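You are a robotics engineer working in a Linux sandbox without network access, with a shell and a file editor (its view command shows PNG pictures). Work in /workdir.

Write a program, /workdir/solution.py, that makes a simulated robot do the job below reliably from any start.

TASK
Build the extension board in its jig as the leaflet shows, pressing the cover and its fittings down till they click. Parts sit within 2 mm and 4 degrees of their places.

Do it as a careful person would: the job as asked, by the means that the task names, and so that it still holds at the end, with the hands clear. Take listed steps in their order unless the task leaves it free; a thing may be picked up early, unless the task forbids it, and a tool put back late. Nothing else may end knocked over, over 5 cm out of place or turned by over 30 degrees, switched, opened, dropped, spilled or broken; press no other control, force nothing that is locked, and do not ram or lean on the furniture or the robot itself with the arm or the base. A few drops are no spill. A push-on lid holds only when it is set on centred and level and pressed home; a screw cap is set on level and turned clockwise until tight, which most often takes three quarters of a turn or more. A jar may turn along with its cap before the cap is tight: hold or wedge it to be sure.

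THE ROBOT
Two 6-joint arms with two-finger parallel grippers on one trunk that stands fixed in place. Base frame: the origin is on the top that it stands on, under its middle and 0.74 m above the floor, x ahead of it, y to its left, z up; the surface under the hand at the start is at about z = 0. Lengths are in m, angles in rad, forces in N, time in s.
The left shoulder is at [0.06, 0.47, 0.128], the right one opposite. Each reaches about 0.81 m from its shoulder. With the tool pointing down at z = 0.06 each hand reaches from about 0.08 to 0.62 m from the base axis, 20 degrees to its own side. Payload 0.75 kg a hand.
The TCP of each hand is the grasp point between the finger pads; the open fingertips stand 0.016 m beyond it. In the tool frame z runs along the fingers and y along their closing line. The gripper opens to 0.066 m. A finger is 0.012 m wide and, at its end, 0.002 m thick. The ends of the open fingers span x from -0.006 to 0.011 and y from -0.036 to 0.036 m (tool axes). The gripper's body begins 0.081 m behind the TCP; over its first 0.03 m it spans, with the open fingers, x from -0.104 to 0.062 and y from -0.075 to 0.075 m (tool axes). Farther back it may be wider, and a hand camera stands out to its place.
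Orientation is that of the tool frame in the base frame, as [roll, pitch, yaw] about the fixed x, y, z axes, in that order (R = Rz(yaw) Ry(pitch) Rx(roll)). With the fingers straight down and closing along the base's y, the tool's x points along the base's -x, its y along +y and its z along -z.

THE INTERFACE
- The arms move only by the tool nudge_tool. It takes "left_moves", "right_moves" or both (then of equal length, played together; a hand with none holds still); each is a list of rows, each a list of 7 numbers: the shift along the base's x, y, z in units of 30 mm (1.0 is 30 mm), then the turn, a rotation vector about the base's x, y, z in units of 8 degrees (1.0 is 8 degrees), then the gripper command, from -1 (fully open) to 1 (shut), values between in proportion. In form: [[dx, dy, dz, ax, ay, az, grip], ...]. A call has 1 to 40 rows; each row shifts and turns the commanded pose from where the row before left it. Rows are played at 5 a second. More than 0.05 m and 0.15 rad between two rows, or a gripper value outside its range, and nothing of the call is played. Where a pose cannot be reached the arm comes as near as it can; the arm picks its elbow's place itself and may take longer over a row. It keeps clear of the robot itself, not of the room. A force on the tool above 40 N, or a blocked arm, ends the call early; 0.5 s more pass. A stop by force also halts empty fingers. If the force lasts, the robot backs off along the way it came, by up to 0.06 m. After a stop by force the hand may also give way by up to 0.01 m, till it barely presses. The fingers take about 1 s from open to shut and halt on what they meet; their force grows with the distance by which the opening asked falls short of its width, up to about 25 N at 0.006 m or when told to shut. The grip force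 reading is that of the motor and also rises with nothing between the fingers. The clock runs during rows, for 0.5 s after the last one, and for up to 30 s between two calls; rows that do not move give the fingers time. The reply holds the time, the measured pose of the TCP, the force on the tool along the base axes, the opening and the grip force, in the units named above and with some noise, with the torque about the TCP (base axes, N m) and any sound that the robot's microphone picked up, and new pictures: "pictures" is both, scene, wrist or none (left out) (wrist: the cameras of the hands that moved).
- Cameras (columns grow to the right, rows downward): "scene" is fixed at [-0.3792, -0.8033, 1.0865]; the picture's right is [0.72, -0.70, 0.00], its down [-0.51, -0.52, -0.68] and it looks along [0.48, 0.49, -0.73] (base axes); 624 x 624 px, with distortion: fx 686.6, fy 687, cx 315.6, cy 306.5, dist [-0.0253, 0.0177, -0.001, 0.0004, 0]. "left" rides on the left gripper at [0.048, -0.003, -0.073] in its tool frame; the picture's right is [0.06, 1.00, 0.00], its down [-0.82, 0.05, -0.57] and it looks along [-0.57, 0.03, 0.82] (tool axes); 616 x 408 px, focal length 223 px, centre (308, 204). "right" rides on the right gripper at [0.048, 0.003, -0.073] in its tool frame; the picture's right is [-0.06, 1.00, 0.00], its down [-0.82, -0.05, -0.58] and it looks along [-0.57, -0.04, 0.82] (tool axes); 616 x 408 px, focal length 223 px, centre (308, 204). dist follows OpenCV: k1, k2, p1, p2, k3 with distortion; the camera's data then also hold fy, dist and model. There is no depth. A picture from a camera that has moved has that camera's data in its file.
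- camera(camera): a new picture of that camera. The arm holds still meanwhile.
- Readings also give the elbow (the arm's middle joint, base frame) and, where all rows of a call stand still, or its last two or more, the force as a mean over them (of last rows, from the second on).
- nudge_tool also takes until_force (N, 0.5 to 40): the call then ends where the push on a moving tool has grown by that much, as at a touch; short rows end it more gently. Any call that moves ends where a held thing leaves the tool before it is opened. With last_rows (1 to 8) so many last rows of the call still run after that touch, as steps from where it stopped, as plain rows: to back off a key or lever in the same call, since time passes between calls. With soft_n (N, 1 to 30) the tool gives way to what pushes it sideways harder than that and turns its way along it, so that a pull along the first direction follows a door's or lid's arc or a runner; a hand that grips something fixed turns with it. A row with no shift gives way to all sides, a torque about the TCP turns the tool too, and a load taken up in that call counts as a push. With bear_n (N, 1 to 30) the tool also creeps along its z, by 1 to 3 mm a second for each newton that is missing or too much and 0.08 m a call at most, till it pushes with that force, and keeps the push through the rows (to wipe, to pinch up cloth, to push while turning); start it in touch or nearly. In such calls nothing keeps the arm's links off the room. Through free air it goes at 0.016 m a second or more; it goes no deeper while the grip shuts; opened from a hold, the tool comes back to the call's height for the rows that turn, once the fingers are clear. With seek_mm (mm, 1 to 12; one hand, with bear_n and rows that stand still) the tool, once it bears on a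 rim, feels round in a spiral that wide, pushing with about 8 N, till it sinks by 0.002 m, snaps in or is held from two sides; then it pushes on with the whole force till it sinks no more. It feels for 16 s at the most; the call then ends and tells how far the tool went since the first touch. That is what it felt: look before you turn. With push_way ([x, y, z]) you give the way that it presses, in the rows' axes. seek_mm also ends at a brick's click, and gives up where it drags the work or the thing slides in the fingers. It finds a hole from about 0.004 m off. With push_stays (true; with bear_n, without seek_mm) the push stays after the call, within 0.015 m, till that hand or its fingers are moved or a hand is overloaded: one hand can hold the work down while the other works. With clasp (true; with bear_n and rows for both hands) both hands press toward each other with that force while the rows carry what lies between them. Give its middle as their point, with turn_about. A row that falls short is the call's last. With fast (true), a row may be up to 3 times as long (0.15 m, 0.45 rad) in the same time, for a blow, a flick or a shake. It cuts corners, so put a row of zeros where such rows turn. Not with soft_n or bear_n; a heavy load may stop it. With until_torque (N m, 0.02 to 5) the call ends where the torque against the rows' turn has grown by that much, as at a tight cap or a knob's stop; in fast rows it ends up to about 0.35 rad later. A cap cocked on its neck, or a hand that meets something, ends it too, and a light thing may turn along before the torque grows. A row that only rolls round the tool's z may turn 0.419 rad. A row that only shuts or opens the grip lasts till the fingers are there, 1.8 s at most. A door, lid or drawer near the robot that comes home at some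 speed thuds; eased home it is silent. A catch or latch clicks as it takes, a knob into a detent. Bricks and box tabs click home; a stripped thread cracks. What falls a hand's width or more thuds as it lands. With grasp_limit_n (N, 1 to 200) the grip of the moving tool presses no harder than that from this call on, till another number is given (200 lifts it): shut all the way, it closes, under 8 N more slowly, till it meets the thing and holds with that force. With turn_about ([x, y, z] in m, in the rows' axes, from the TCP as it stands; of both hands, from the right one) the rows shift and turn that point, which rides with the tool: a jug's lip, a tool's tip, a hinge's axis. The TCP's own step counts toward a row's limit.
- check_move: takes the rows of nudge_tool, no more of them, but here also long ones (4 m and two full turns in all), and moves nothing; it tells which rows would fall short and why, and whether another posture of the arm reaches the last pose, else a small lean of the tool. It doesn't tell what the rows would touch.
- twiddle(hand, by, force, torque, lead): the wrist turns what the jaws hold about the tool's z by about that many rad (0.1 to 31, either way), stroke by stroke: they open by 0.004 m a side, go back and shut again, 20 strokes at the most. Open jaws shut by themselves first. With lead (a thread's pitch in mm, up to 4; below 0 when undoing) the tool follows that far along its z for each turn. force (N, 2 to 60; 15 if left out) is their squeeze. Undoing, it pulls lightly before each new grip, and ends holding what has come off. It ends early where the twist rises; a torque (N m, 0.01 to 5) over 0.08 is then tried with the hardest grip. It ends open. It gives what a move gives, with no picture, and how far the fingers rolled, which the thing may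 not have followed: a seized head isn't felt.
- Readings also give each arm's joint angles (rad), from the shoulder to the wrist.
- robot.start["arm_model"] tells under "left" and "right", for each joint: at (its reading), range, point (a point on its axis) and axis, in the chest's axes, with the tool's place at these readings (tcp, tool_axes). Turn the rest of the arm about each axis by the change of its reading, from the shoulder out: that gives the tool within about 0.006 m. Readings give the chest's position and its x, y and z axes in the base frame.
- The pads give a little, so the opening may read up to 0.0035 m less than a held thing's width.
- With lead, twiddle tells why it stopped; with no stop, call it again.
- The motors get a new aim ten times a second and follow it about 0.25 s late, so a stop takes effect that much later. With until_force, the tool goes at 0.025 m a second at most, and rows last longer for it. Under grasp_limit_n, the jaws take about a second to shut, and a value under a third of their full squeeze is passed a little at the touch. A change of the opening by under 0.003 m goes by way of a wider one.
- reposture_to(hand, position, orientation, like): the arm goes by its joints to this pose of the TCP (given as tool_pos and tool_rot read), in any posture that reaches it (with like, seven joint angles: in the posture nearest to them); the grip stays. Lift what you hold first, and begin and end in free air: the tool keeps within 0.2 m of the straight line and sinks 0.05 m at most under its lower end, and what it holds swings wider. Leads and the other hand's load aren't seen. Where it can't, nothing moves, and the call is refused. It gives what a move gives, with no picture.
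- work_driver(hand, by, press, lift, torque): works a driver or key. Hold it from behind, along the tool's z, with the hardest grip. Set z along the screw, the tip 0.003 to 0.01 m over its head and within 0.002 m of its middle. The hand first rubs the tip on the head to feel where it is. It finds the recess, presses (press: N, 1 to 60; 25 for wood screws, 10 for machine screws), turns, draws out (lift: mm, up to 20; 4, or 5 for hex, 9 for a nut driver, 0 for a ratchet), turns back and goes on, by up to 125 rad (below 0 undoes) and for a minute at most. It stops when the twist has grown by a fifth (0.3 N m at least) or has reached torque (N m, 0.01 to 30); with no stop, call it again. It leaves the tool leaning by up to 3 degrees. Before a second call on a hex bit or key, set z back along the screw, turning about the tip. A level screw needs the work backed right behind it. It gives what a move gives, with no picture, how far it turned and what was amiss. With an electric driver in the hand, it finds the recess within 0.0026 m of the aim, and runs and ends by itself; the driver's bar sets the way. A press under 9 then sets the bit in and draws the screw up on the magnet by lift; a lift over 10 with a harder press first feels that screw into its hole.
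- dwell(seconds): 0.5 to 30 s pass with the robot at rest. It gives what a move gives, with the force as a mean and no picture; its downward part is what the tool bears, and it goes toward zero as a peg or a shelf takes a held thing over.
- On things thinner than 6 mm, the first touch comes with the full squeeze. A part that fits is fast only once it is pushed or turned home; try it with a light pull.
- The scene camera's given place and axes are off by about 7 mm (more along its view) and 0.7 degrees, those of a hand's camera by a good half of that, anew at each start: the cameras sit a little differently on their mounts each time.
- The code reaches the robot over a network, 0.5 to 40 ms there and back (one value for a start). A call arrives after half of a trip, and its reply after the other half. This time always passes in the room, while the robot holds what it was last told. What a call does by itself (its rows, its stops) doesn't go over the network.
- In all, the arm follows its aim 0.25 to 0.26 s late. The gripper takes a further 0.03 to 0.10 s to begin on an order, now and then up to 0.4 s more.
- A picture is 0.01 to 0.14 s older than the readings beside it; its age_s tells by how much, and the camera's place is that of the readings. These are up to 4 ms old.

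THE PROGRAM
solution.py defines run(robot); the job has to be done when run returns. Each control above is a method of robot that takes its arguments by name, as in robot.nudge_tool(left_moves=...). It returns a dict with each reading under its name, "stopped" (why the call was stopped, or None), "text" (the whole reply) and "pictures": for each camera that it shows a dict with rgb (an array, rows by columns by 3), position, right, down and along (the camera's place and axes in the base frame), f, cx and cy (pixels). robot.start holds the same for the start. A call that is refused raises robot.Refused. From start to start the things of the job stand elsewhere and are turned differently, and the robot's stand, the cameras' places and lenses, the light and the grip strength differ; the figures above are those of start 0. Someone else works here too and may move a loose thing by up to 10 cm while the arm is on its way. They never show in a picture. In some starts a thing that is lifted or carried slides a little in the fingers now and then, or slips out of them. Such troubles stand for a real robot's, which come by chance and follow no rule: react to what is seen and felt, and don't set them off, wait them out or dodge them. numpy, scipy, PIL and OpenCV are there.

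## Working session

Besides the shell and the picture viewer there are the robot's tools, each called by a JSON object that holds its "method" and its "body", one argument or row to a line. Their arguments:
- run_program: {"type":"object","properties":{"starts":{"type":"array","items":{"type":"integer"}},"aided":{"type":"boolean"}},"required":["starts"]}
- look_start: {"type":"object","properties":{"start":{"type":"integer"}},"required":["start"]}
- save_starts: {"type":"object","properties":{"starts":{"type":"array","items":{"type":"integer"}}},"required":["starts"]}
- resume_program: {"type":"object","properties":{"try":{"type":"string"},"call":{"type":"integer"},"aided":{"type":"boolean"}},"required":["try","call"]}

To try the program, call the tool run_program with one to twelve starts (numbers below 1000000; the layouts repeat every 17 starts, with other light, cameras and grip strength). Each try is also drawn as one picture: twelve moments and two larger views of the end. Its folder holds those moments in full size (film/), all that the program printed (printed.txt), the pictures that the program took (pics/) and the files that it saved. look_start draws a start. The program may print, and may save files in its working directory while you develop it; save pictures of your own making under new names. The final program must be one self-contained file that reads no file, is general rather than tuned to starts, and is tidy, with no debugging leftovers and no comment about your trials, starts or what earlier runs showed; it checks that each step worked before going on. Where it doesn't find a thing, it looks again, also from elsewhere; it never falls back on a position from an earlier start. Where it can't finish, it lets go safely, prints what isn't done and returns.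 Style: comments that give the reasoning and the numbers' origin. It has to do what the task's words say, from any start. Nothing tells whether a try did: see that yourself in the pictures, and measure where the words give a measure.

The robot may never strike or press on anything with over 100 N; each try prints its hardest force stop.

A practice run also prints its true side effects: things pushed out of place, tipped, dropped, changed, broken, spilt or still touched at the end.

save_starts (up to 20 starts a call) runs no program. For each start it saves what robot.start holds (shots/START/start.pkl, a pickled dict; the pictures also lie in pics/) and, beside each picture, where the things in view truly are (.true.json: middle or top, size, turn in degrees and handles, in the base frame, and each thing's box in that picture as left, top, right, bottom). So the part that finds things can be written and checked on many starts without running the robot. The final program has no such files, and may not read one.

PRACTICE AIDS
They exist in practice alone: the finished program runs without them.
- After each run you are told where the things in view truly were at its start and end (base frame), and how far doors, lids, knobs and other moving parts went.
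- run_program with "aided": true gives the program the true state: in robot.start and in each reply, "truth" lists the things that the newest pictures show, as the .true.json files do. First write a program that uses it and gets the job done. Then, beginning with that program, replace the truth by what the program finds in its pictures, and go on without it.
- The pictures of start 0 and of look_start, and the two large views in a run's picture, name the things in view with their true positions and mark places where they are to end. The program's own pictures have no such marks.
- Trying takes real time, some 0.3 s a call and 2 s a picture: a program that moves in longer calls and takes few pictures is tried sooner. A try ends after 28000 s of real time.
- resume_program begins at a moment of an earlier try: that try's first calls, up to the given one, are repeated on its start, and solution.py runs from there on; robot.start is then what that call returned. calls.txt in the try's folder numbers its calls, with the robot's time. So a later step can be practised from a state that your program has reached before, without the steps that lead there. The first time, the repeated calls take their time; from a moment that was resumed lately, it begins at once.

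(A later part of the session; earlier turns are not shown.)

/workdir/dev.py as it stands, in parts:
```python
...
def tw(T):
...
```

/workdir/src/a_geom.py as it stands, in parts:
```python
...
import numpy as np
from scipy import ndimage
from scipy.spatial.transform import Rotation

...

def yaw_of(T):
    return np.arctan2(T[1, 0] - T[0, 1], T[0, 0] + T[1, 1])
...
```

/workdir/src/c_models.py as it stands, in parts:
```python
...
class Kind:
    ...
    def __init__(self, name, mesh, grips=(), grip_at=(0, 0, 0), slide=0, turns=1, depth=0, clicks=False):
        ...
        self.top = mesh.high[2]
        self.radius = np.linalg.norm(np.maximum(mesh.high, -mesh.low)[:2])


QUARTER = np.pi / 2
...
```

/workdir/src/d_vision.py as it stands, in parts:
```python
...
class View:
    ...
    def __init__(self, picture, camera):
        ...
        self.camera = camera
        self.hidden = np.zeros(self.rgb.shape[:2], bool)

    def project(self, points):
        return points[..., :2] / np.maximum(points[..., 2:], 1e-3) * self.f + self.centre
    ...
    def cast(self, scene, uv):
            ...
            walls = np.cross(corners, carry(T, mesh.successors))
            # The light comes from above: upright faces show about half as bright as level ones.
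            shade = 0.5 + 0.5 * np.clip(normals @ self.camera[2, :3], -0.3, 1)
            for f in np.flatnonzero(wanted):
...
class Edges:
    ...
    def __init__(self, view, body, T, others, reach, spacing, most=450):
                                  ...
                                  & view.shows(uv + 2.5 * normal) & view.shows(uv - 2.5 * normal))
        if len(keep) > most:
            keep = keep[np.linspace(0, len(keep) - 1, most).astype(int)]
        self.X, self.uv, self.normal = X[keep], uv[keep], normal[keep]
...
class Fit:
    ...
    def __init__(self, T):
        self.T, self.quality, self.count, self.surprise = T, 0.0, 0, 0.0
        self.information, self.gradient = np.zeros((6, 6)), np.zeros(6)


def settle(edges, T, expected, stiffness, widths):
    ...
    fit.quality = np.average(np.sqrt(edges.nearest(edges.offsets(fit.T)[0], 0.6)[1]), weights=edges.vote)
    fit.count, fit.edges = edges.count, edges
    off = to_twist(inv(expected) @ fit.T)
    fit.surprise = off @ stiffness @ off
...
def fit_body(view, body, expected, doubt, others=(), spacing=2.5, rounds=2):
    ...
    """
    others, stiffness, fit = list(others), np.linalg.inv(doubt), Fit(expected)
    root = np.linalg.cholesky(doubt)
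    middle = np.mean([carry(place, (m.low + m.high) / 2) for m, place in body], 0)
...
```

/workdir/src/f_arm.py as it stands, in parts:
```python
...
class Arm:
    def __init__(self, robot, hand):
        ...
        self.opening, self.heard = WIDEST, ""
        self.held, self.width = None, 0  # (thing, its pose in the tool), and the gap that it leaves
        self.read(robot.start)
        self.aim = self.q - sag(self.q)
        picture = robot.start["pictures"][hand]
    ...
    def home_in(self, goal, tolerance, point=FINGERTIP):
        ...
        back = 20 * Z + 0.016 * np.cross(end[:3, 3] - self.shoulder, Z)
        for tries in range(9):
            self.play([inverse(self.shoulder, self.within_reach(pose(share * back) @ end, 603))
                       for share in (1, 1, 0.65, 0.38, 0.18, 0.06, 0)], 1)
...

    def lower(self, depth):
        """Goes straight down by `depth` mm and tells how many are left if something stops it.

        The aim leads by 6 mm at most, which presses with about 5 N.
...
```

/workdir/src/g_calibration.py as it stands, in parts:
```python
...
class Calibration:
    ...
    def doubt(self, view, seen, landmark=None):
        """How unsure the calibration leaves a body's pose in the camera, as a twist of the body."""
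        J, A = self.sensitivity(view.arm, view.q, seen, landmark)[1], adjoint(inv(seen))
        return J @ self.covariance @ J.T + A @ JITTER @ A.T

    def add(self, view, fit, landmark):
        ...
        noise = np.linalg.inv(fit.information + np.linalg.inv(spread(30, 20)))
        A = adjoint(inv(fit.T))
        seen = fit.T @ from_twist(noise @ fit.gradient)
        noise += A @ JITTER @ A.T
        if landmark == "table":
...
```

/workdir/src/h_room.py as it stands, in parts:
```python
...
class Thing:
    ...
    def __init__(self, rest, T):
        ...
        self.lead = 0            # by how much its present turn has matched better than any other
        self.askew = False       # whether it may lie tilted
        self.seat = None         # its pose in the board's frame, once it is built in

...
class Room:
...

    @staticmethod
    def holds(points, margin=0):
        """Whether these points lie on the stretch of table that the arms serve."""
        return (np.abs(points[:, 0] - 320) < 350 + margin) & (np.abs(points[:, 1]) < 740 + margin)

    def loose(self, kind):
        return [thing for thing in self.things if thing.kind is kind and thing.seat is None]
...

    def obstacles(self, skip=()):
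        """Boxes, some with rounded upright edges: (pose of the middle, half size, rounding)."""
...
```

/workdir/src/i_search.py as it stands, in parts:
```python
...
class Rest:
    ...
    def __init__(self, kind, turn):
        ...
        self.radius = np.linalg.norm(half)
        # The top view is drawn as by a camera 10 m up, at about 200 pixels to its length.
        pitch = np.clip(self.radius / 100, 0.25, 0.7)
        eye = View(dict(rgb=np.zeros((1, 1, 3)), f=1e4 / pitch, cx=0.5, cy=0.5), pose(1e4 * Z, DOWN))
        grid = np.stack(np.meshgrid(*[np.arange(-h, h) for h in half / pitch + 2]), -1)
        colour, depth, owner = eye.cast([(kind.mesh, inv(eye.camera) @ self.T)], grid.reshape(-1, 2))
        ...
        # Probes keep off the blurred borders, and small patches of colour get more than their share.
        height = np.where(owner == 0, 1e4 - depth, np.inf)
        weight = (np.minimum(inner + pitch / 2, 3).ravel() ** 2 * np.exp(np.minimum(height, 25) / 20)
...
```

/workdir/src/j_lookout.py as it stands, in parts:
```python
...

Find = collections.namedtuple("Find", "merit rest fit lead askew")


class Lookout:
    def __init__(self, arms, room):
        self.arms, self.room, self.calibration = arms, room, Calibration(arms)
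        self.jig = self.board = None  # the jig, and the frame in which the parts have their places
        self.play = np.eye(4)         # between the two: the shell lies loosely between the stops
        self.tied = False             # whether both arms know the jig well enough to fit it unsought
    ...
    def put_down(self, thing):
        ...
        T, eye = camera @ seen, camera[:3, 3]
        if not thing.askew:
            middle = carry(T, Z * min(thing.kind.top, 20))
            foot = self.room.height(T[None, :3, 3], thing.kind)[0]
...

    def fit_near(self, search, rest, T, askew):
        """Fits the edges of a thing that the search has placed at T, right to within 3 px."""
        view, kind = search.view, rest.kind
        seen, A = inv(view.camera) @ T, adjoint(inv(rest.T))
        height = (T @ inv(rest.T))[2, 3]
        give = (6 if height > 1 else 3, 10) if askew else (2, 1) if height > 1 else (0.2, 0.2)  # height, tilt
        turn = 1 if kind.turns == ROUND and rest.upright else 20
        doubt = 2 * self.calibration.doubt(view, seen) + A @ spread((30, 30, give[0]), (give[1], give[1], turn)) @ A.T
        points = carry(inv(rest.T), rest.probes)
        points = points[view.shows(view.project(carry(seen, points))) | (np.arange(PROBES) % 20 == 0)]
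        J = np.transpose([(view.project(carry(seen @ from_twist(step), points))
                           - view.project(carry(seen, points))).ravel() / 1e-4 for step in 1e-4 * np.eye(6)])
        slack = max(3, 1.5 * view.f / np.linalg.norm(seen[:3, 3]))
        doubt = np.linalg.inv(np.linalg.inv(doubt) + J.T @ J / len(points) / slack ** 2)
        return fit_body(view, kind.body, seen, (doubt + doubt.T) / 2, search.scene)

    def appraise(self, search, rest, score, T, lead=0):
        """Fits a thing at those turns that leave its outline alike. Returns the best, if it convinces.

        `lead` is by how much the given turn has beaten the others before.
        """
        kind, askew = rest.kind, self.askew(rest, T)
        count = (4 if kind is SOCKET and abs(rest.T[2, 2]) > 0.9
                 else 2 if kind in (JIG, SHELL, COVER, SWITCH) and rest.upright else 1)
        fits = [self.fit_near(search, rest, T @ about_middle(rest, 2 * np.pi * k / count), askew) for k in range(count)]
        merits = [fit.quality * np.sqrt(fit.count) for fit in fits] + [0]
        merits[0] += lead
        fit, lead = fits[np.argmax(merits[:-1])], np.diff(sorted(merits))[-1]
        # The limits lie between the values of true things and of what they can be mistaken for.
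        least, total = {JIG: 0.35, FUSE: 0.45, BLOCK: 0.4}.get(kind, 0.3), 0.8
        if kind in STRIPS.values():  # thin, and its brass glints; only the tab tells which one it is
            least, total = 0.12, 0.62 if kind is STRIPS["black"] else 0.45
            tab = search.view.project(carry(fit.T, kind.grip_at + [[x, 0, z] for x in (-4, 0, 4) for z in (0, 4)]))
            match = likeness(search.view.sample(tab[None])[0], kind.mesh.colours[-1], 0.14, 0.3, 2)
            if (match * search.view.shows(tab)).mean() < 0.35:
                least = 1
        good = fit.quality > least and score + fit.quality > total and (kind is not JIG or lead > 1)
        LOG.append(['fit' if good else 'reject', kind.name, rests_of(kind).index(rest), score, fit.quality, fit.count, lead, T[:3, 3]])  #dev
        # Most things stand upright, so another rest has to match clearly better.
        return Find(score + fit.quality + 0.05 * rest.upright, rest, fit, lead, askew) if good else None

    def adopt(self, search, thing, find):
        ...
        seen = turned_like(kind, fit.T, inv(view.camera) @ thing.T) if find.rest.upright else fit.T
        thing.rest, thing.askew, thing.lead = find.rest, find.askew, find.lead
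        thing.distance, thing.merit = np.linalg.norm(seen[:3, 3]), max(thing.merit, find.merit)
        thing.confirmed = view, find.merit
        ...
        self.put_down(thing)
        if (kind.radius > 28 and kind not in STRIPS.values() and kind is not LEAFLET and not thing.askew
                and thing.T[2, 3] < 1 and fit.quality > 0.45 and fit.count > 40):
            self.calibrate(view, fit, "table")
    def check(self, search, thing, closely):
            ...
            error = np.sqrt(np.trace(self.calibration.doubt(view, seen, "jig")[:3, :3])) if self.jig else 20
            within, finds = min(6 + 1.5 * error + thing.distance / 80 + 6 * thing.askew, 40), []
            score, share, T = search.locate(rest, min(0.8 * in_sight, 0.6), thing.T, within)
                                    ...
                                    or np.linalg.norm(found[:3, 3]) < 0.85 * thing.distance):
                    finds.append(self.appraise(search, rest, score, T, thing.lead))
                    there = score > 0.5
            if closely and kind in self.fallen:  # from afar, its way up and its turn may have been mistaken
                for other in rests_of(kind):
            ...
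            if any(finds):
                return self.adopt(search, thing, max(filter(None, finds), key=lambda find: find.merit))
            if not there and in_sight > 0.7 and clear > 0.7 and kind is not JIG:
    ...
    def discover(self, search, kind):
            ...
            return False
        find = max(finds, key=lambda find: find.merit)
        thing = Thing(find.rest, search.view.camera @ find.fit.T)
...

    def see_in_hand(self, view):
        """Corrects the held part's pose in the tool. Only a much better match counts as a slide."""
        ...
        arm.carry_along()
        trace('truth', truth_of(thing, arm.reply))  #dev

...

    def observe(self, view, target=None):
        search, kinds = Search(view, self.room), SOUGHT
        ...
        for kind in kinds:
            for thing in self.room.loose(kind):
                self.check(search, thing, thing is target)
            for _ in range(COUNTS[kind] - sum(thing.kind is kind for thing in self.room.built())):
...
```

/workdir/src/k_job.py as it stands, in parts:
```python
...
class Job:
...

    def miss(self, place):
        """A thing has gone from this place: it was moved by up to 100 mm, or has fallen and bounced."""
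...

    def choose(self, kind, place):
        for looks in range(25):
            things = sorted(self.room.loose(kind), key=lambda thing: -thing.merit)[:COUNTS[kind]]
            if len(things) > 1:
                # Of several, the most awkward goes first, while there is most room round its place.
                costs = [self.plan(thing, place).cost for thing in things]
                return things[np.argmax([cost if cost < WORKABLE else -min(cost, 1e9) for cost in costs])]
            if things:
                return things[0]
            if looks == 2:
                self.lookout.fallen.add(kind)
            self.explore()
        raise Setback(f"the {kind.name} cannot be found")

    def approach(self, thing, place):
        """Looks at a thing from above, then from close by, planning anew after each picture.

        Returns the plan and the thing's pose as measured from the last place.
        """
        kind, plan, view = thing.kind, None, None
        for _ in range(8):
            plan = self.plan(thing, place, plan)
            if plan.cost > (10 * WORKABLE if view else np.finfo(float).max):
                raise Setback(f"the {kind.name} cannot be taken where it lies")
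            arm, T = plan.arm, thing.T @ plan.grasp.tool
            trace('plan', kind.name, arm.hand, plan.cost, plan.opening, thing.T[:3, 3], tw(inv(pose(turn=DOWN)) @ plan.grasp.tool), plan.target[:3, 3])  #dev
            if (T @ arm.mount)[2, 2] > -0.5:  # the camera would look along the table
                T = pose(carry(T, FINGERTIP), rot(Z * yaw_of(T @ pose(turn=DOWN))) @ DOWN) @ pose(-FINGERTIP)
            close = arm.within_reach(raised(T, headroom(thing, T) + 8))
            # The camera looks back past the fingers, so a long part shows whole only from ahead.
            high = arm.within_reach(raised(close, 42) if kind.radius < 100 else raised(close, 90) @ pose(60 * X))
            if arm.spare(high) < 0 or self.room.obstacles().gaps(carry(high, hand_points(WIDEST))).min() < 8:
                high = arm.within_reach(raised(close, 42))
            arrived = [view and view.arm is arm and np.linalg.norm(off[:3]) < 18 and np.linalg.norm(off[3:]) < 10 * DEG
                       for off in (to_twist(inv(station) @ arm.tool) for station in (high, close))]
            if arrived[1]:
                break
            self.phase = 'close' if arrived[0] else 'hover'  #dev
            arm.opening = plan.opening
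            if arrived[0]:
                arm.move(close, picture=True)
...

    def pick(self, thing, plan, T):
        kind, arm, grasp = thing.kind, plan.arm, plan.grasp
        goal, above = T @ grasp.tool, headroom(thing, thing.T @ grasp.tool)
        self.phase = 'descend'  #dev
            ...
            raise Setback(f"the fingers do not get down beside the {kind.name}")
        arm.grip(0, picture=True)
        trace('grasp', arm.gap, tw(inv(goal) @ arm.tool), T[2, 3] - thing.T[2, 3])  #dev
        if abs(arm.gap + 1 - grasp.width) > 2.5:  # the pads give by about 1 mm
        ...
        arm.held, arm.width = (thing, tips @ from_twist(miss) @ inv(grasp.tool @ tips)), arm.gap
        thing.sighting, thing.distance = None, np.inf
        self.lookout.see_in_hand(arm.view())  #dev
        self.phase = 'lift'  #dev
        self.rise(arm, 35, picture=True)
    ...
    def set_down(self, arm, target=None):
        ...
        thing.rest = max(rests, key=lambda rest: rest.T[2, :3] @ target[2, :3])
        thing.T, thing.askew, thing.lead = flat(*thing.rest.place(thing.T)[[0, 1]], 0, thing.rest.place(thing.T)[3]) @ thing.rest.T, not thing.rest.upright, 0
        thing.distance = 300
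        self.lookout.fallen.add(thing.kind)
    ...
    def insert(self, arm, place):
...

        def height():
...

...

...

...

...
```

```bash
cd /workdir && export OMP_NUM_THREADS=1 OPENBLAS_NUM_THREADS=1; python - <<'E'
from ed import *
sub('a_geom.py','from scipy import ndimage\n','from scipy import ndimage, optimize\n')
sub('a_geom.py','''def yaw_of(T):''','''def reframe(T, doubt):
    """The covariance of a twist that is given in the frame T, in T's parent frame."""
    return adjoint(T) @ doubt @ adjoint(T).T


def yaw_of(T):''')
# vision
sub('d_vision.py','''        if len(keep) > most:
''','''        self.visible = len(keep)
        if len(keep) > most:
''')
sub('d_vision.py','''        self.information, self.gradient = np.zeros((6, 6)), np.zeros(6)
''','''        self.information, self.gradient, self.doubt = np.zeros((6, 6)), np.zeros(6), None
''')
sub('d_vision.py','''    fit.count, fit.edges = edges.count, edges
''','''    fit.count, fit.doubt = edges.visible, np.linalg.inv(fit.information + stiffness)
    fit.edges = edges  #dev
''')
sub('d_vision.py','''        self.hidden = np.zeros(self.rgb.shape[:2], bool)
''','''        self.hidden = np.zeros(self.rgb.shape[:2], bool)
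        self.toplight = 0.5  # share of the light on level faces that upright ones do not get
''')
sub('d_vision.py','''            # The light comes from above: upright faces show about half as bright as level ones.
            shade = 0.5 + 0.5 * np.clip''','''            shade = 0.5 + self.toplight * np.clip''')
sub('d_vision.py','''others, stiffness, fit = list(others), np.linalg.inv(doubt), Fit(expected)
    root = np.linalg.cholesky(doubt)''','''others, stiffness, fit = list(others), np.linalg.inv(doubt), Fit(expected)
    root = np.linalg.cholesky((doubt + doubt.T) / 2)''')
# arm
sub('f_arm.py','''        self.held, self.width = None, 0  # (thing, its pose in the tool), and the gap that it leaves
''','''        self.held, self.width = None, 0  # (thing, its pose in the tool), and the gap that it leaves
        self.anchor = None               # its pose in the camera as it was taken, or after a slide
''')
sub('f_arm.py','''        for tries in range(9):
''','''        stuck = 0
        for tries in range(9):
''')
sub('f_arm.py','''                break

    def lower''','''                break
            stuck = stuck + 1 if miss[2] < -2.5 else 0
            if stuck == 3:
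                self.adrift = True
                raise Setback(f"something is in the way of the {self.hand} hand")

    def lower''')
sub('g_calibration.py','''        J, A = self.sensitivity(view.arm, view.q, seen, landmark)[1], adjoint(inv(seen))
        return J @ self.covariance @ J.T + A @ JITTER @ A.T''','''        J = self.sensitivity(view.arm, view.q, seen, landmark)[1]
        return J @ self.covariance @ J.T + reframe(inv(seen), JITTER)''')
sub('g_calibration.py','''        A = adjoint(inv(fit.T))
''','')
sub('g_calibration.py','noise += A @ JITTER @ A.T','noise += reframe(inv(fit.T), JITTER)')
# room
sub('h_room.py','''        self.askew = False       # whether it may lie tilted
''','''        self.doubt = None        # if it may lie tilted: the covariance of its pose, in the base frame
''')
sub('h_room.py','''    def obstacles(self, skip=()):''','''    def dropped(self, kind, T):
        """The pose in which a part comes to lie from T: over all else, with its middle lowest."""
        mesh = kind.mesh
        middle = carry(T, (mesh.low + mesh.high) / 2)
        points = np.vstack([carry(T, mesh.corners + share * (mesh.successors - mesh.corners)) - middle
                            for share in np.arange(0, 1, min(12 / kind.radius, 0.5))])
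        # A brush of 1.5 mm with an edge may be an error of the position, so the part is shrunk by that.
        inner = (points @ T[:3, :3] * (1 - 3 / (mesh.high - mesh.low))) @ T[:3, :3].T + middle
        sky = View.from_above(1)
        below = [(thing.kind.mesh, inv(sky.camera) @ thing.T) for thing in self.things
                 if thing.kind is not LEAFLET and (thing.kind is not kind or thing.seat is not None)]
        ground = np.maximum(sky.camera[2, 3] - sky.cast(below, sky.project(carry(inv(sky.camera), inner)))[1], 0)
        z, a, b = optimize.linprog([1, 0, 0], -np.c_[np.ones(len(points)), points[:, :2]], points[:, 2] - ground,
                                   bounds=[(0, None), (-0.6, 0.6), (-0.6, 0.6)]).x
        return pose(np.r_[middle[:2], z], rot(np.arctan([b, -a, 0]))) @ pose(-middle) @ T

    def obstacles(self, skip=()):''')
sub('d_vision.py','''    def project(self, points):''','''    @staticmethod
    def from_above(pitch):
        """An empty view from 100 m up, which is as good as a plan with `pitch` mm to the pixel."""
        return View(dict(rgb=np.zeros((1, 1, 3)), f=1e5 / pitch, cx=0.5, cy=0.5), pose((0, 0, 1e5), np.diag([-1, 1, -1])))

    def project(self, points):''')
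sub('i_search.py','''        # The top view is drawn as by a camera 10 m up, at about 200 pixels to its length.
        pitch = np.clip(self.radius / 100, 0.25, 0.7)
        eye = View(dict(rgb=np.zeros((1, 1, 3)), f=1e4 / pitch, cx=0.5, cy=0.5), pose(1e4 * Z, DOWN))
''','''        pitch = np.clip(self.radius / 100, 0.25, 0.7)  # about 200 pixels to its length
        eye = View.from_above(pitch)
''')
sub('i_search.py','1e4 - depth','eye.camera[2, 3] - depth')
# lookout
sub('j_lookout.py','''Find = collections.namedtuple("Find", "merit rest fit lead askew")
''','''Find = collections.namedtuple("Find", "merit rest fit lead askew")


def best_of(finds):
    """A plain face matches anything of its colour, so the finds with more edges are preferred."""
    most = max(find.fit.count for find in finds)
    return max(finds, key=lambda find: find.merit - find.fit.quality * (1 - np.sqrt(find.fit.count / most)))
''')
sub('j_lookout.py','        if not thing.askew:\n            middle','        if thing.doubt is None:\n            middle')
between('j_lookout.py','    def fit_near','        merits = [fit','''    def fit_near(self, search, rest, T, askew):
        """Fits the edges of a thing that the search has placed at T, right to within 3 px."""
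        view, kind = search.view, rest.kind
        seen, height = inv(view.camera) @ T, (T @ inv(rest.T))[2, 3]
        give = (5, 8) if askew else (0.5, 0.5) if height > 1 else (0.2, 0.2)  # in height and in tilt
        turn = 1 if kind.turns == ROUND and rest.upright else 20
        # Only large things show their distance better than the calibration knows it.
        doubt = (self.calibration.doubt(view, seen) * (2 if kind.gauge or kind is LEAFLET else 0.3)
                 + reframe(inv(rest.T), spread((30, 30, give[0]), (give[1], give[1], turn))))
        points = carry(inv(rest.T), rest.probes)
        points = points[view.shows(view.project(carry(seen, points))) | (np.arange(PROBES) % 20 == 0)]
        J = np.transpose([(view.project(carry(seen @ from_twist(step), points))
                           - view.project(carry(seen, points))).ravel() / 1e-4 for step in 1e-4 * np.eye(6)])
        slack = max(3, 1.5 * view.f / np.linalg.norm(seen[:3, 3]))
        doubt = np.linalg.inv(np.linalg.inv(doubt) + J.T @ J / len(points) / slack ** 2)
        starts = [T]
        if askew:
            # It may lean on something, and then lies higher and nearer along the line of sight.
            middle, lying = carry(T, points.mean(0)), T
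            for _ in range(3):
                sight = middle - view.camera[:3, 3]
                rise = carry(lying, points.mean(0))[2] - middle[2]
                lying = self.room.dropped(kind, pose(sight * rise / sight[2]) @ T)
            starts.append(lying)
        return max((fit_body(view, kind.body, inv(view.camera) @ start, doubt, search.scene) for start in starts),
                   key=lambda fit: fit.quality)

    def fit_again(self, search, thing):
        """One picture says little about a tilted thing along its line of sight; earlier ones fill in."""
        view = search.view
        seen = inv(view.camera) @ thing.T
        doubt = 2 * reframe(inv(thing.T), thing.doubt) + self.calibration.doubt(view, seen)
        return fit_body(view, thing.kind.body, seen, doubt, search.scene)

    def appraise(self, search, rest, score, T, known=None):
        """Fits a thing at those turns that leave its outline alike. Returns the best, if it convinces.

        If it is a `known` thing, what earlier pictures have told of its turn and its tilt counts too.
        """
        kind, askew, lead = rest.kind, self.askew(rest, T), known.lead if known else 0
        count = (4 if kind is SOCKET and abs(rest.T[2, 2]) > 0.9
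                 else 2 if kind in (JIG, SHELL, COVER, SWITCH) and rest.upright else 1)
        fits = [self.fit_near(search, rest, T @ about_middle(rest, 2 * np.pi * k / count), askew) for k in range(count)]
        if known and known.doubt is not None and askew:
            fits[0] = max((self.fit_again(search, known), 0.05), (fits[0], 0), key=lambda e: e[0].quality + e[1])[0]
''')
sub('j_lookout.py','''        thing.rest, thing.askew, thing.lead = find.rest, find.askew, find.lead
''','''        thing.rest, thing.lead = find.rest, find.lead
        thing.doubt = reframe(view.camera @ fit.T, fit.doubt) if find.askew else None
''')
sub('j_lookout.py','''        if (kind.radius > 28 and kind not in STRIPS.values() and kind is not LEAFLET and not thing.askew
                and thing.T[2, 3] < 1 and fit.quality > 0.45 and fit.count > 40):''','''        if kind.gauge and not find.askew and thing.T[2, 3] < 1 and fit.quality > 0.45 and fit.count > 40:''')
sub('j_lookout.py','6 * thing.askew','6 * (thing.doubt is not None)')
sub('j_lookout.py','''self.appraise(search, rest, score, T, thing.lead))
                    there = score > 0.5
''','''self.appraise(search, rest, score, T, thing))
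                    there = score > 0.5
            if kind.grips and kind.radius > 80 and (closely or score < 0.5):
                # A long part that has been moved along itself still half matches at its old place.
                other_score, share, T = search.locate(rest, 0.35)
                if other_score > max(score + 0.1, 0.4) and share > 0.3:
                    finds.append(self.appraise(search, rest, other_score, T))
''')
sub('j_lookout.py','max(filter(None, finds), key=lambda find: find.merit))','best_of([find for find in finds if find]))')
sub('j_lookout.py','find = max(finds, key=lambda find: find.merit)','find = best_of(finds)')
between('j_lookout.py','    def see_in_hand','    def observe','''    def see_in_hand(self, arm, pushed=False):
        """Measures the held part's pose in the tool, and tells how well the picture matches it.

        The camera cannot tell a part that hangs lower from one shifted toward it. But its weight only
        lets a part sink and pivot between the pads; it is shifted only when it has been `pushed`.
        """
        view, thing = arm.view(), arm.held[0]
        kind, tips = thing.kind, inv(arm.mount @ arm.anchor) @ pose(FINGERTIP)
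        up = arm.tool[2, :3]
        grip = tips @ pose(turn=rot(Y * np.arctan2(-up[0], -up[2])))  # y between the pads, z downward
        if arm.gap < 20:  # between close fingers, a part's top lies in their shadow
            view.toplight = 0.1
        pivot = 5 if pushed or kind.radius > 80 else 1
        held, slid = (fit_body(view, kind.body, arm.anchor, reframe(grip, doubt), self.scene(view, [thing]))
                      for doubt in (spread((0.4, 0.3, 0.2), (0.2, 0.3, 0.6)),
                                    spread((2 if pushed else 0.3, 0.3, 3), (0.3, pivot, 0.7))))
        trace('hand', held.quality, slid.quality, held.count, tw(inv(arm.anchor @ grip) @ held.T @ grip), tw(inv(arm.anchor @ grip) @ slid.T @ grip), arm.gap)  #dev
        if slid.quality > max(held.quality + 0.1, 0.3):
            trace('EV slid')  #dev
            arm.anchor, held = slid.T, slid
        arm.held = thing, arm.mount @ (held.T if held.quality > 0.25 else arm.anchor)
        arm.carry_along()
        trace('truth', truth_of(thing, arm.reply))  #dev
        return held.quality

    def in_place(self, view, thing):
        """Whether a picture shows a part at its seat, and not better at some pose beside it."""
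        self.register(view)
        kind, seen = thing.kind, inv(view.camera) @ thing.T
        # A part that has caught on a rim has one end up by its depth.
        tilt = min(np.degrees(kind.depth / kind.radius), 12)
        there, beside = (fit_body(view, kind.body, seen, doubt, self.scene(view, [thing])) for doubt in (
            spread((0.5, 0.5, 0.7), (0.4, min(tilt / 12, 0.4), 0.4)), spread((3, 1.5, 4), (4, tilt / 2, tilt / 3))))
        off = np.linalg.norm(carry(inv(seen) @ beside.T, kind.mesh.corners) - kind.mesh.corners, axis=1).max()
        trace('seat', kind.name, there.quality, beside.quality, there.count, off, tw(inv(seen) @ there.T), tw(inv(seen) @ beside.T))  #dev
        trace('truth', truth_of(thing, view.arm.reply))  #dev
        return (there.count > 30 and there.quality > (0.2 if kind in STRIPS.values() else 0.3)
                and (off < 3.5 or there.quality > beside.quality - 0.05))

''')
sub('j_lookout.py','''            for thing in self.room.loose(kind):
''','''            for thing in sorted(self.room.loose(kind), key=lambda thing: thing is target):
''')
sub('c_models.py','''self.radius = np.linalg.norm(np.maximum(mesh.high, -mesh.low)[:2])
''','''self.radius = np.linalg.norm(np.maximum(mesh.high, -mesh.low)[:2])
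        self.gauge = 35 < (mesh.high - mesh.low)[1] < 120  # broad and level, so of use for the calibration
''')
# job
sub('k_job.py','''    def miss(self, place):''','''    def look_across(self, T, kind, avoid=None):
        """Goes where the camera best shows the height of both ends of a part, and returns that arm.

        With `avoid`, the camera comes to stand at least 80 mm from that place.
        """
        half = (kind.mesh.high - kind.mesh.low) / 2
        axis = np.eye(3)[half[:2].argmax()]
        ends = carry(T, (kind.mesh.high + kind.mesh.low) / 2 + np.outer([-1, 1], axis * half))
        along, obstacles, options = (ends[1] - ends[0]) / np.linalg.norm(ends[1] - ends[0]), self.room.obstacles(), []
        for arm, yaw, lean, distance in itertools.product(self.arms, range(0, 360, 15), (0, 12, 24, 36), (125, 150, 190, 240)):
            # The part is to show in the upper half of the picture, which the fingers leave free.
            turn = pose(turn=rot(Z * yaw * DEG) @ DOWN @ rot(-Y * lean * DEG))
            tool = pose(ends.mean(0) - carry(turn @ arm.mount, distance * np.array([0, -0.33, 0.94]))) @ turn
            camera, view = tool @ arm.mount, self.latest[arm]
            uv, higher, farther = (view.project(carry(inv(camera), ends + step)) for step in (0, Z, along))
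            a, b = higher - uv, farther - uv
            worth = (np.abs(a[:, 0] * b[:, 1] - a[:, 1] * b[:, 0]) / np.linalg.norm(b, axis=1)).min()  # px for each mm
            if ((np.abs(uv - [308, 90]) < [270, 75]).all()
                    and (avoid is None or np.linalg.norm(camera[:3, 3] - avoid) > 80)):
                options.append((worth * (1 if arm is self.active else 0.6), arm, tool))
        for _, arm, tool in sorted(options, key=lambda option: -option[0]):
            points = carry(tool, hand_points(WIDEST))
            if (arm.spare(tool) > 0.12 and arm.spare(raised(tool, 30)) > 0.05 and points[:, 2].min() > CRUISE - 5
                    and obstacles.gaps(points).min() > NEAR - 3):
                arm.opening = WIDEST
                self.travel(arm, tool, picture=True)
                return arm
        self.look_down(self.active, T[:3, 3], 140, 0)
        return self.active

    def miss(self, place):''')
between('k_job.py','    def choose','    def pick','''    def choose(self, kind, place):
        for looks in range(25):
            things = sorted(self.room.loose(kind), key=lambda thing: -thing.merit)[:COUNTS[kind]]
            if things and (looks > 8 or not self.lacking([kind])):
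                break
            if looks == 2:
                self.lookout.fallen.add(kind)
            self.explore()
        else:
            raise Setback(f"the {kind.name} cannot be found")

        def urgency(thing):
            """One that lies on the board is in the way of the others. Else the most awkward goes
            first, while there is most room round its place."""
            if self.room.height(thing.T[None, :3, 3], kind)[0] > SHELL_TOP:
                return 1000 - np.linalg.norm((thing.T - self.lookout.board @ place)[:3, 3])
            cost = self.plan(thing, place).cost
            return cost if cost < WORKABLE else -min(cost, 1e9)

        return max(things, key=urgency) if len(things) > 1 else things[0]

    def approach(self, thing, place):
        """Looks at a thing from above, then from close by, planning anew after each picture."""
        kind, plan, view, wary = thing.kind, None, None, True
        if thing.doubt is not None or kind is SWITCH:  # a tilt, also the rocker's, shows only from the side
            self.phase = 'side'  #dev
            self.look(self.look_across(thing.T, kind), thing)
        for _ in range(10):
            if thing not in self.room.things:
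                self.miss(thing.T[:3, 3])
                raise Setback(f"the {kind.name} is not where it was")
            plan = self.plan(thing, place, plan)
            if plan.cost > (10 * WORKABLE if view else np.finfo(float).max):
                self.room.things.remove(thing)
                self.miss(thing.T[:3, 3])
                raise Setback(f"the {kind.name} cannot be taken where it lies")
            arm, T = plan.arm, thing.T @ plan.grasp.tool
            trace('plan', kind.name, arm.hand, plan.cost, plan.opening, thing.T[:3, 3], tw(inv(pose(turn=DOWN)) @ plan.grasp.tool), plan.target[:3, 3])  #dev
            if (T @ arm.mount)[2, 2] > -0.5:  # the camera would look along the table
                T = pose(carry(T, FINGERTIP), rot(Z * yaw_of(T @ pose(turn=DOWN))) @ DOWN) @ pose(-FINGERTIP)
            close = arm.within_reach(raised(T, headroom(thing, T) + 8))
            # The camera looks back past the fingers, so a long part shows whole only from ahead.
            high = arm.within_reach(raised(close, 42) if kind.radius < 100 else raised(close, 90) @ pose(60 * X))
            if arm.spare(high) < 0 or self.room.obstacles().gaps(carry(high, hand_points(WIDEST))).min() < 8:
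                high = arm.within_reach(raised(close, 42))
            is_high, is_close = (view and view.arm is arm and np.linalg.norm(off[:3]) < 18 and np.linalg.norm(off[3:]) < 10 * DEG
                                 for off in (to_twist(inv(station) @ arm.tool) for station in (high, close)))
            if is_close and (thing.confirmed[0] is view or not wary):
                return plan
            wary = wary and not is_close  # what the close picture does not confirm is looked at once more
            self.phase = 'close' if is_high else 'hover'  #dev
            arm.opening = plan.opening
            if is_high:
                arm.move(close, picture=True)
            else:
                self.travel(arm, high, picture=True)
            view = self.look(arm, thing)
            if not is_high and thing.confirmed[0] is not view and thing in self.room.things:
                self.room.things.remove(thing)
        raise Setback(f"the pictures disagree about the {kind.name}")

''')
sub('k_job.py','''    def pick(self, thing, plan, T):''','''    def pick(self, thing, plan):''')
sub('k_job.py','goal, above = T @ grasp.tool, headroom(thing, thing.T @ grasp.tool)','goal = thing.T @ grasp.tool\n        above = headroom(thing, goal)')
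sub('k_job.py',", T[2, 3] - thing.T[2, 3])  #dev",", truth_of(thing, arm.reply))  #dev")
sub('k_job.py','arm.grip(0, picture=True)','arm.grip(0)')
sub('k_job.py','''        thing.sighting, thing.distance = None, np.inf
        self.lookout.see_in_hand(arm.view())  #dev
''','''        arm.anchor, thing.sighting, thing.distance = inv(arm.mount) @ arm.held[1], None, np.inf
''')
sub('k_job.py','self.lookout.see_in_hand(arm.view())','self.lookout.see_in_hand(arm)',9)
between('k_job.py','        thing.T, thing.askew, thing.lead','        thing.distance = 300','''        x, y, _, yaw = thing.rest.place(thing.T)
        thing.T, thing.doubt, thing.lead = flat(x, y, 0, yaw) @ thing.rest.T, None, 0
''')
between('k_job.py','        def height():','    def press','''        def offset():
            return (inv(lookout.board @ place) @ thing.T)[:3, 3]

        def inside():
            """On a rim it would stand higher by its depth; the measures are good to 2 mm or so."""
            return latched(arm.heard) or offset()[2] < min(kind.depth - 4.5, 4.5) and np.hypot(*offset()[:2]) < 4

        def take_aim(pushed=False):
            lookout.see_in_hand(arm, pushed)
            lookout.register(arm.view())

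        self.phase = 'carry'  #dev
        self.travel(arm, over(kind.depth + 25), picture=True)
        take_aim()
        for attempt in range(3):
            self.phase = 'near'  #dev
            arm.move(over(kind.depth + 11), picture=True)
            take_aim(pushed=attempt > 0)
            self.phase = 'insert'  #dev
            arm.home_in(over(kind.depth + 3.5), 0.35, arm.held[1][:3, 3])
            trace('over', tw(inv(lookout.board @ place) @ thing.T))  #dev
            arm.lower(offset()[2] - 2.5 * kind.clicks)
            trace('in', tw(inv(lookout.board @ place) @ thing.T), arm.heard.split(), truth_of(thing, arm.reply))  #dev
            if not inside():
                arm.seek()
                trace('in', tw(inv(lookout.board @ place) @ thing.T), arm.heard.split(), truth_of(thing, arm.reply))  #dev
            if inside():
                return
            trace('EV blocked', kind.name)  #dev
            self.rise(arm, 22)
        raise Setback(f"the {kind.name} does not go in")

''')
between('k_job.py','    def seat(self','    # The steps','''    def verify(self, arm, thing):
        """Whether a part lies in its place. If it has no click to prove that, it is seen from the side."""
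        self.phase = 'verify'  #dev
        if thing.kind.clicks and self.lookout.in_place(arm.view(), thing):
            return True
        view = self.look_across(thing.T, thing.kind).view()
        return (self.lookout.in_place(view, thing)
                or self.lookout.in_place(self.look_across(thing.T, thing.kind, view.camera[:3, 3]).view(), thing))

    def seat(self, arm, thing, place):
        """Leaves a part in its place, checks that it lies there, and presses it home."""
        kind = thing.kind
        self.let_go(arm)
        thing.seat, thing.T, left = place, self.lookout.board @ place, arm.tool
        try:
            self.phase = 'verify'  #dev
            self.rise(arm, headroom(thing, left) + 15, picture=kind.clicks)
            if not latched(arm.heard) and not self.verify(arm, thing):
                raise Setback(f"the {kind.name} does not lie in its place")
            if kind.clicks and not latched(arm.heard):
                self.press(arm, thing, left[:3, :3])
                if not latched(arm.heard):
                    raise Setback(f"the {kind.name} does not click")
        except Setback:
            thing.seat, thing.lead, thing.distance = None, 0, 300
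            thing.doubt = reframe(thing.T, spread(2, min(np.degrees(4 / kind.radius), 8)))
            self.lookout.fallen.add(kind)
            raise

''')
sub('k_job.py','def press(self, arm, thing):','def press(self, arm, thing, turn):')
sub('k_job.py','''        touch = pose(top, arm.tool[:3, :3]) @ pose(-FINGERTIP)
        arm.grip(0)
''','''        touch = pose(top, turn) @ pose(-FINGERTIP)
        if np.linalg.norm((touch - arm.tool)[:3, 3]) > 70 or arm is not self.active:
            self.travel(arm, raised(touch, 25))
        arm.grip(0)
''')
sub('k_job.py','''        plan, T = self.approach(thing, place)
        self.pick(thing, plan, T)''','''        plan = self.approach(thing, place)
        self.pick(thing, plan)''')
sub('k_job.py','''        trouble = None
        for _ in range(tries):''','''        trouble = None
        tries = min(tries, 5)  #dev
        for _ in range(tries):''')
E
grep -n "askew" src/k_job.py src/h_room.py; cat d2.py | head -50; python build.py dev
```

```text
from rv import *
from j_lookout import *
import time,pickle
def go(st,show=None):
    L=dev.load(f'011_start{st}'); arms=arms_of(L); room=Room(); lo=Lookout(arms,room); tr=shot_truth(st); ims=[]; rows=[]
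    seq=[i for i,(n,k,r,note) in enumerate(L) if r.get('pictures') and (i==0 or note[1]=='survey')]
    for i in seq[:5]:
        for a in arms:
            if a.hand in L[i][2]['pictures']: a.read(L[i][2]); lo.see_fingers(a)
    t0=time.time()
    for i in seq[:1]+seq[5:]:
        for a in arms:
            if a.hand not in L[i][2]['pictures']: continue
            a.read(L[i][2]); v=a.view(); LOG.clear(); s=lo.observe(v)
            if show is not None: ims.append(overlay(v,s.scene,1)); cv2.putText(ims[-1],str(i),(3,18),0,.6,(0,255,255),2)
    out=[]
    for t in room.things:
        c=[U for k,U in tr if k is t.kind]; U=min(c,key=lambda U:np.linalg.norm((t.T-U)[:2,3])) if c else flat(0,0)
        d=np.linalg.norm((t.T-U)[:3,3]); dy=wrap((yaw_of(t.T)-yaw_of(U))*t.kind.turns)/t.kind.turns/DEG
        if d>20 or abs(dy)>6 and t.kind.turns<3: out.append('%s d%.0f y%.0f @%.0f,%.0f'%(t.kind.name,d,dy,*t.T[:2,3]))
    print(st,'%.0fs'%(time.time()-t0),'missing',[k.name for k in SOUGHT if len(room.loose(k))<(4 if k is SOCKET else 1)],'odd',out)
    if show is not None: tile([ims[k] for k in show],3,'v/a.png')
    return rows
if __name__=='__main__':
    rows=sum((go(int(s)) for s in sys.argv[1].split(',')),[]); pickle.dump(rows,open('v/rows%s.pkl'%sys.argv[2],'wb'))
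2204 lines
```

```bash
cd /workdir && export OMP_NUM_THREADS=1 OPENBLAS_NUM_THREADS=1; ls runs | grep 011 | tr '\n' ' '; (timeout 550 python d2.py 1,2,3,4,5,6 0 > v/d0.txt 2>&1 &); timeout 550 python d2.py 7,8,9,10,11,12 1 > v/d1.txt 2>&1; sleep 15; cat v/d0.txt v/d1.txt | cut -c1-200
```

```text
011_start1 011_start2 011_start3 011_start4 011_start5 011_start7 011_start8 011_start9 7 23s missing ['terminal block'] odd ['socket d4 y-180 @321,-114']
8 19s missing [] odd []
9 20s missing ['black strip'] odd []
Traceback (most recent call last):
  File "/workdir/d2.py", line 25, in <module>
    rows=sum((go(int(s)) for s in sys.argv[1].split(',')),[]); pickle.dump(rows,open('v/rows%s.pkl'%sys.argv[2],'wb'))
  File "/workdir/d2.py", line 25, in <genexpr>
    rows=sum((go(int(s)) for s in sys.argv[1].split(',')),[]); pickle.dump(rows,open('v/rows%s.pkl'%sys.argv[2],'wb'))
              ~~^^^^^^^^
  File "/workdir/d2.py", line 5, in go
    L=dev.load(f'011_start{st}'); arms=arms_of(L); room=Room(); lo=Lookout(arms,room); tr=shot_truth(st); ims=[]; rows=[]
  File "/workdir/dev.py", line 22, in load
    L=pickle.load(open(f'/workdir/runs/{run}/log.pkl','rb'))
                  ~~~~^^^^^^^^^^^^^^^^^^^^^^^^^^^^^^^^^^^^^
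FileNotFoundError: [Errno 2] No such file or directory: '/workdir/runs/011_start10/log.pkl'
```

```bash
cd /workdir && sleep 20; cat v/d0.txt | grep missing | cut -c1-200
```

```text
1 23s missing [] odd []
2 17s missing [] odd []
3 23s missing [] odd ['switch d7 y-180 @406,224', 'fuse holder d316 y-8 @177,262']
4 19s missing ['terminal block'] odd []
5 16s missing ['terminal block', 'pilot lens'] odd ['switch d2 y-180 @201,236']
```

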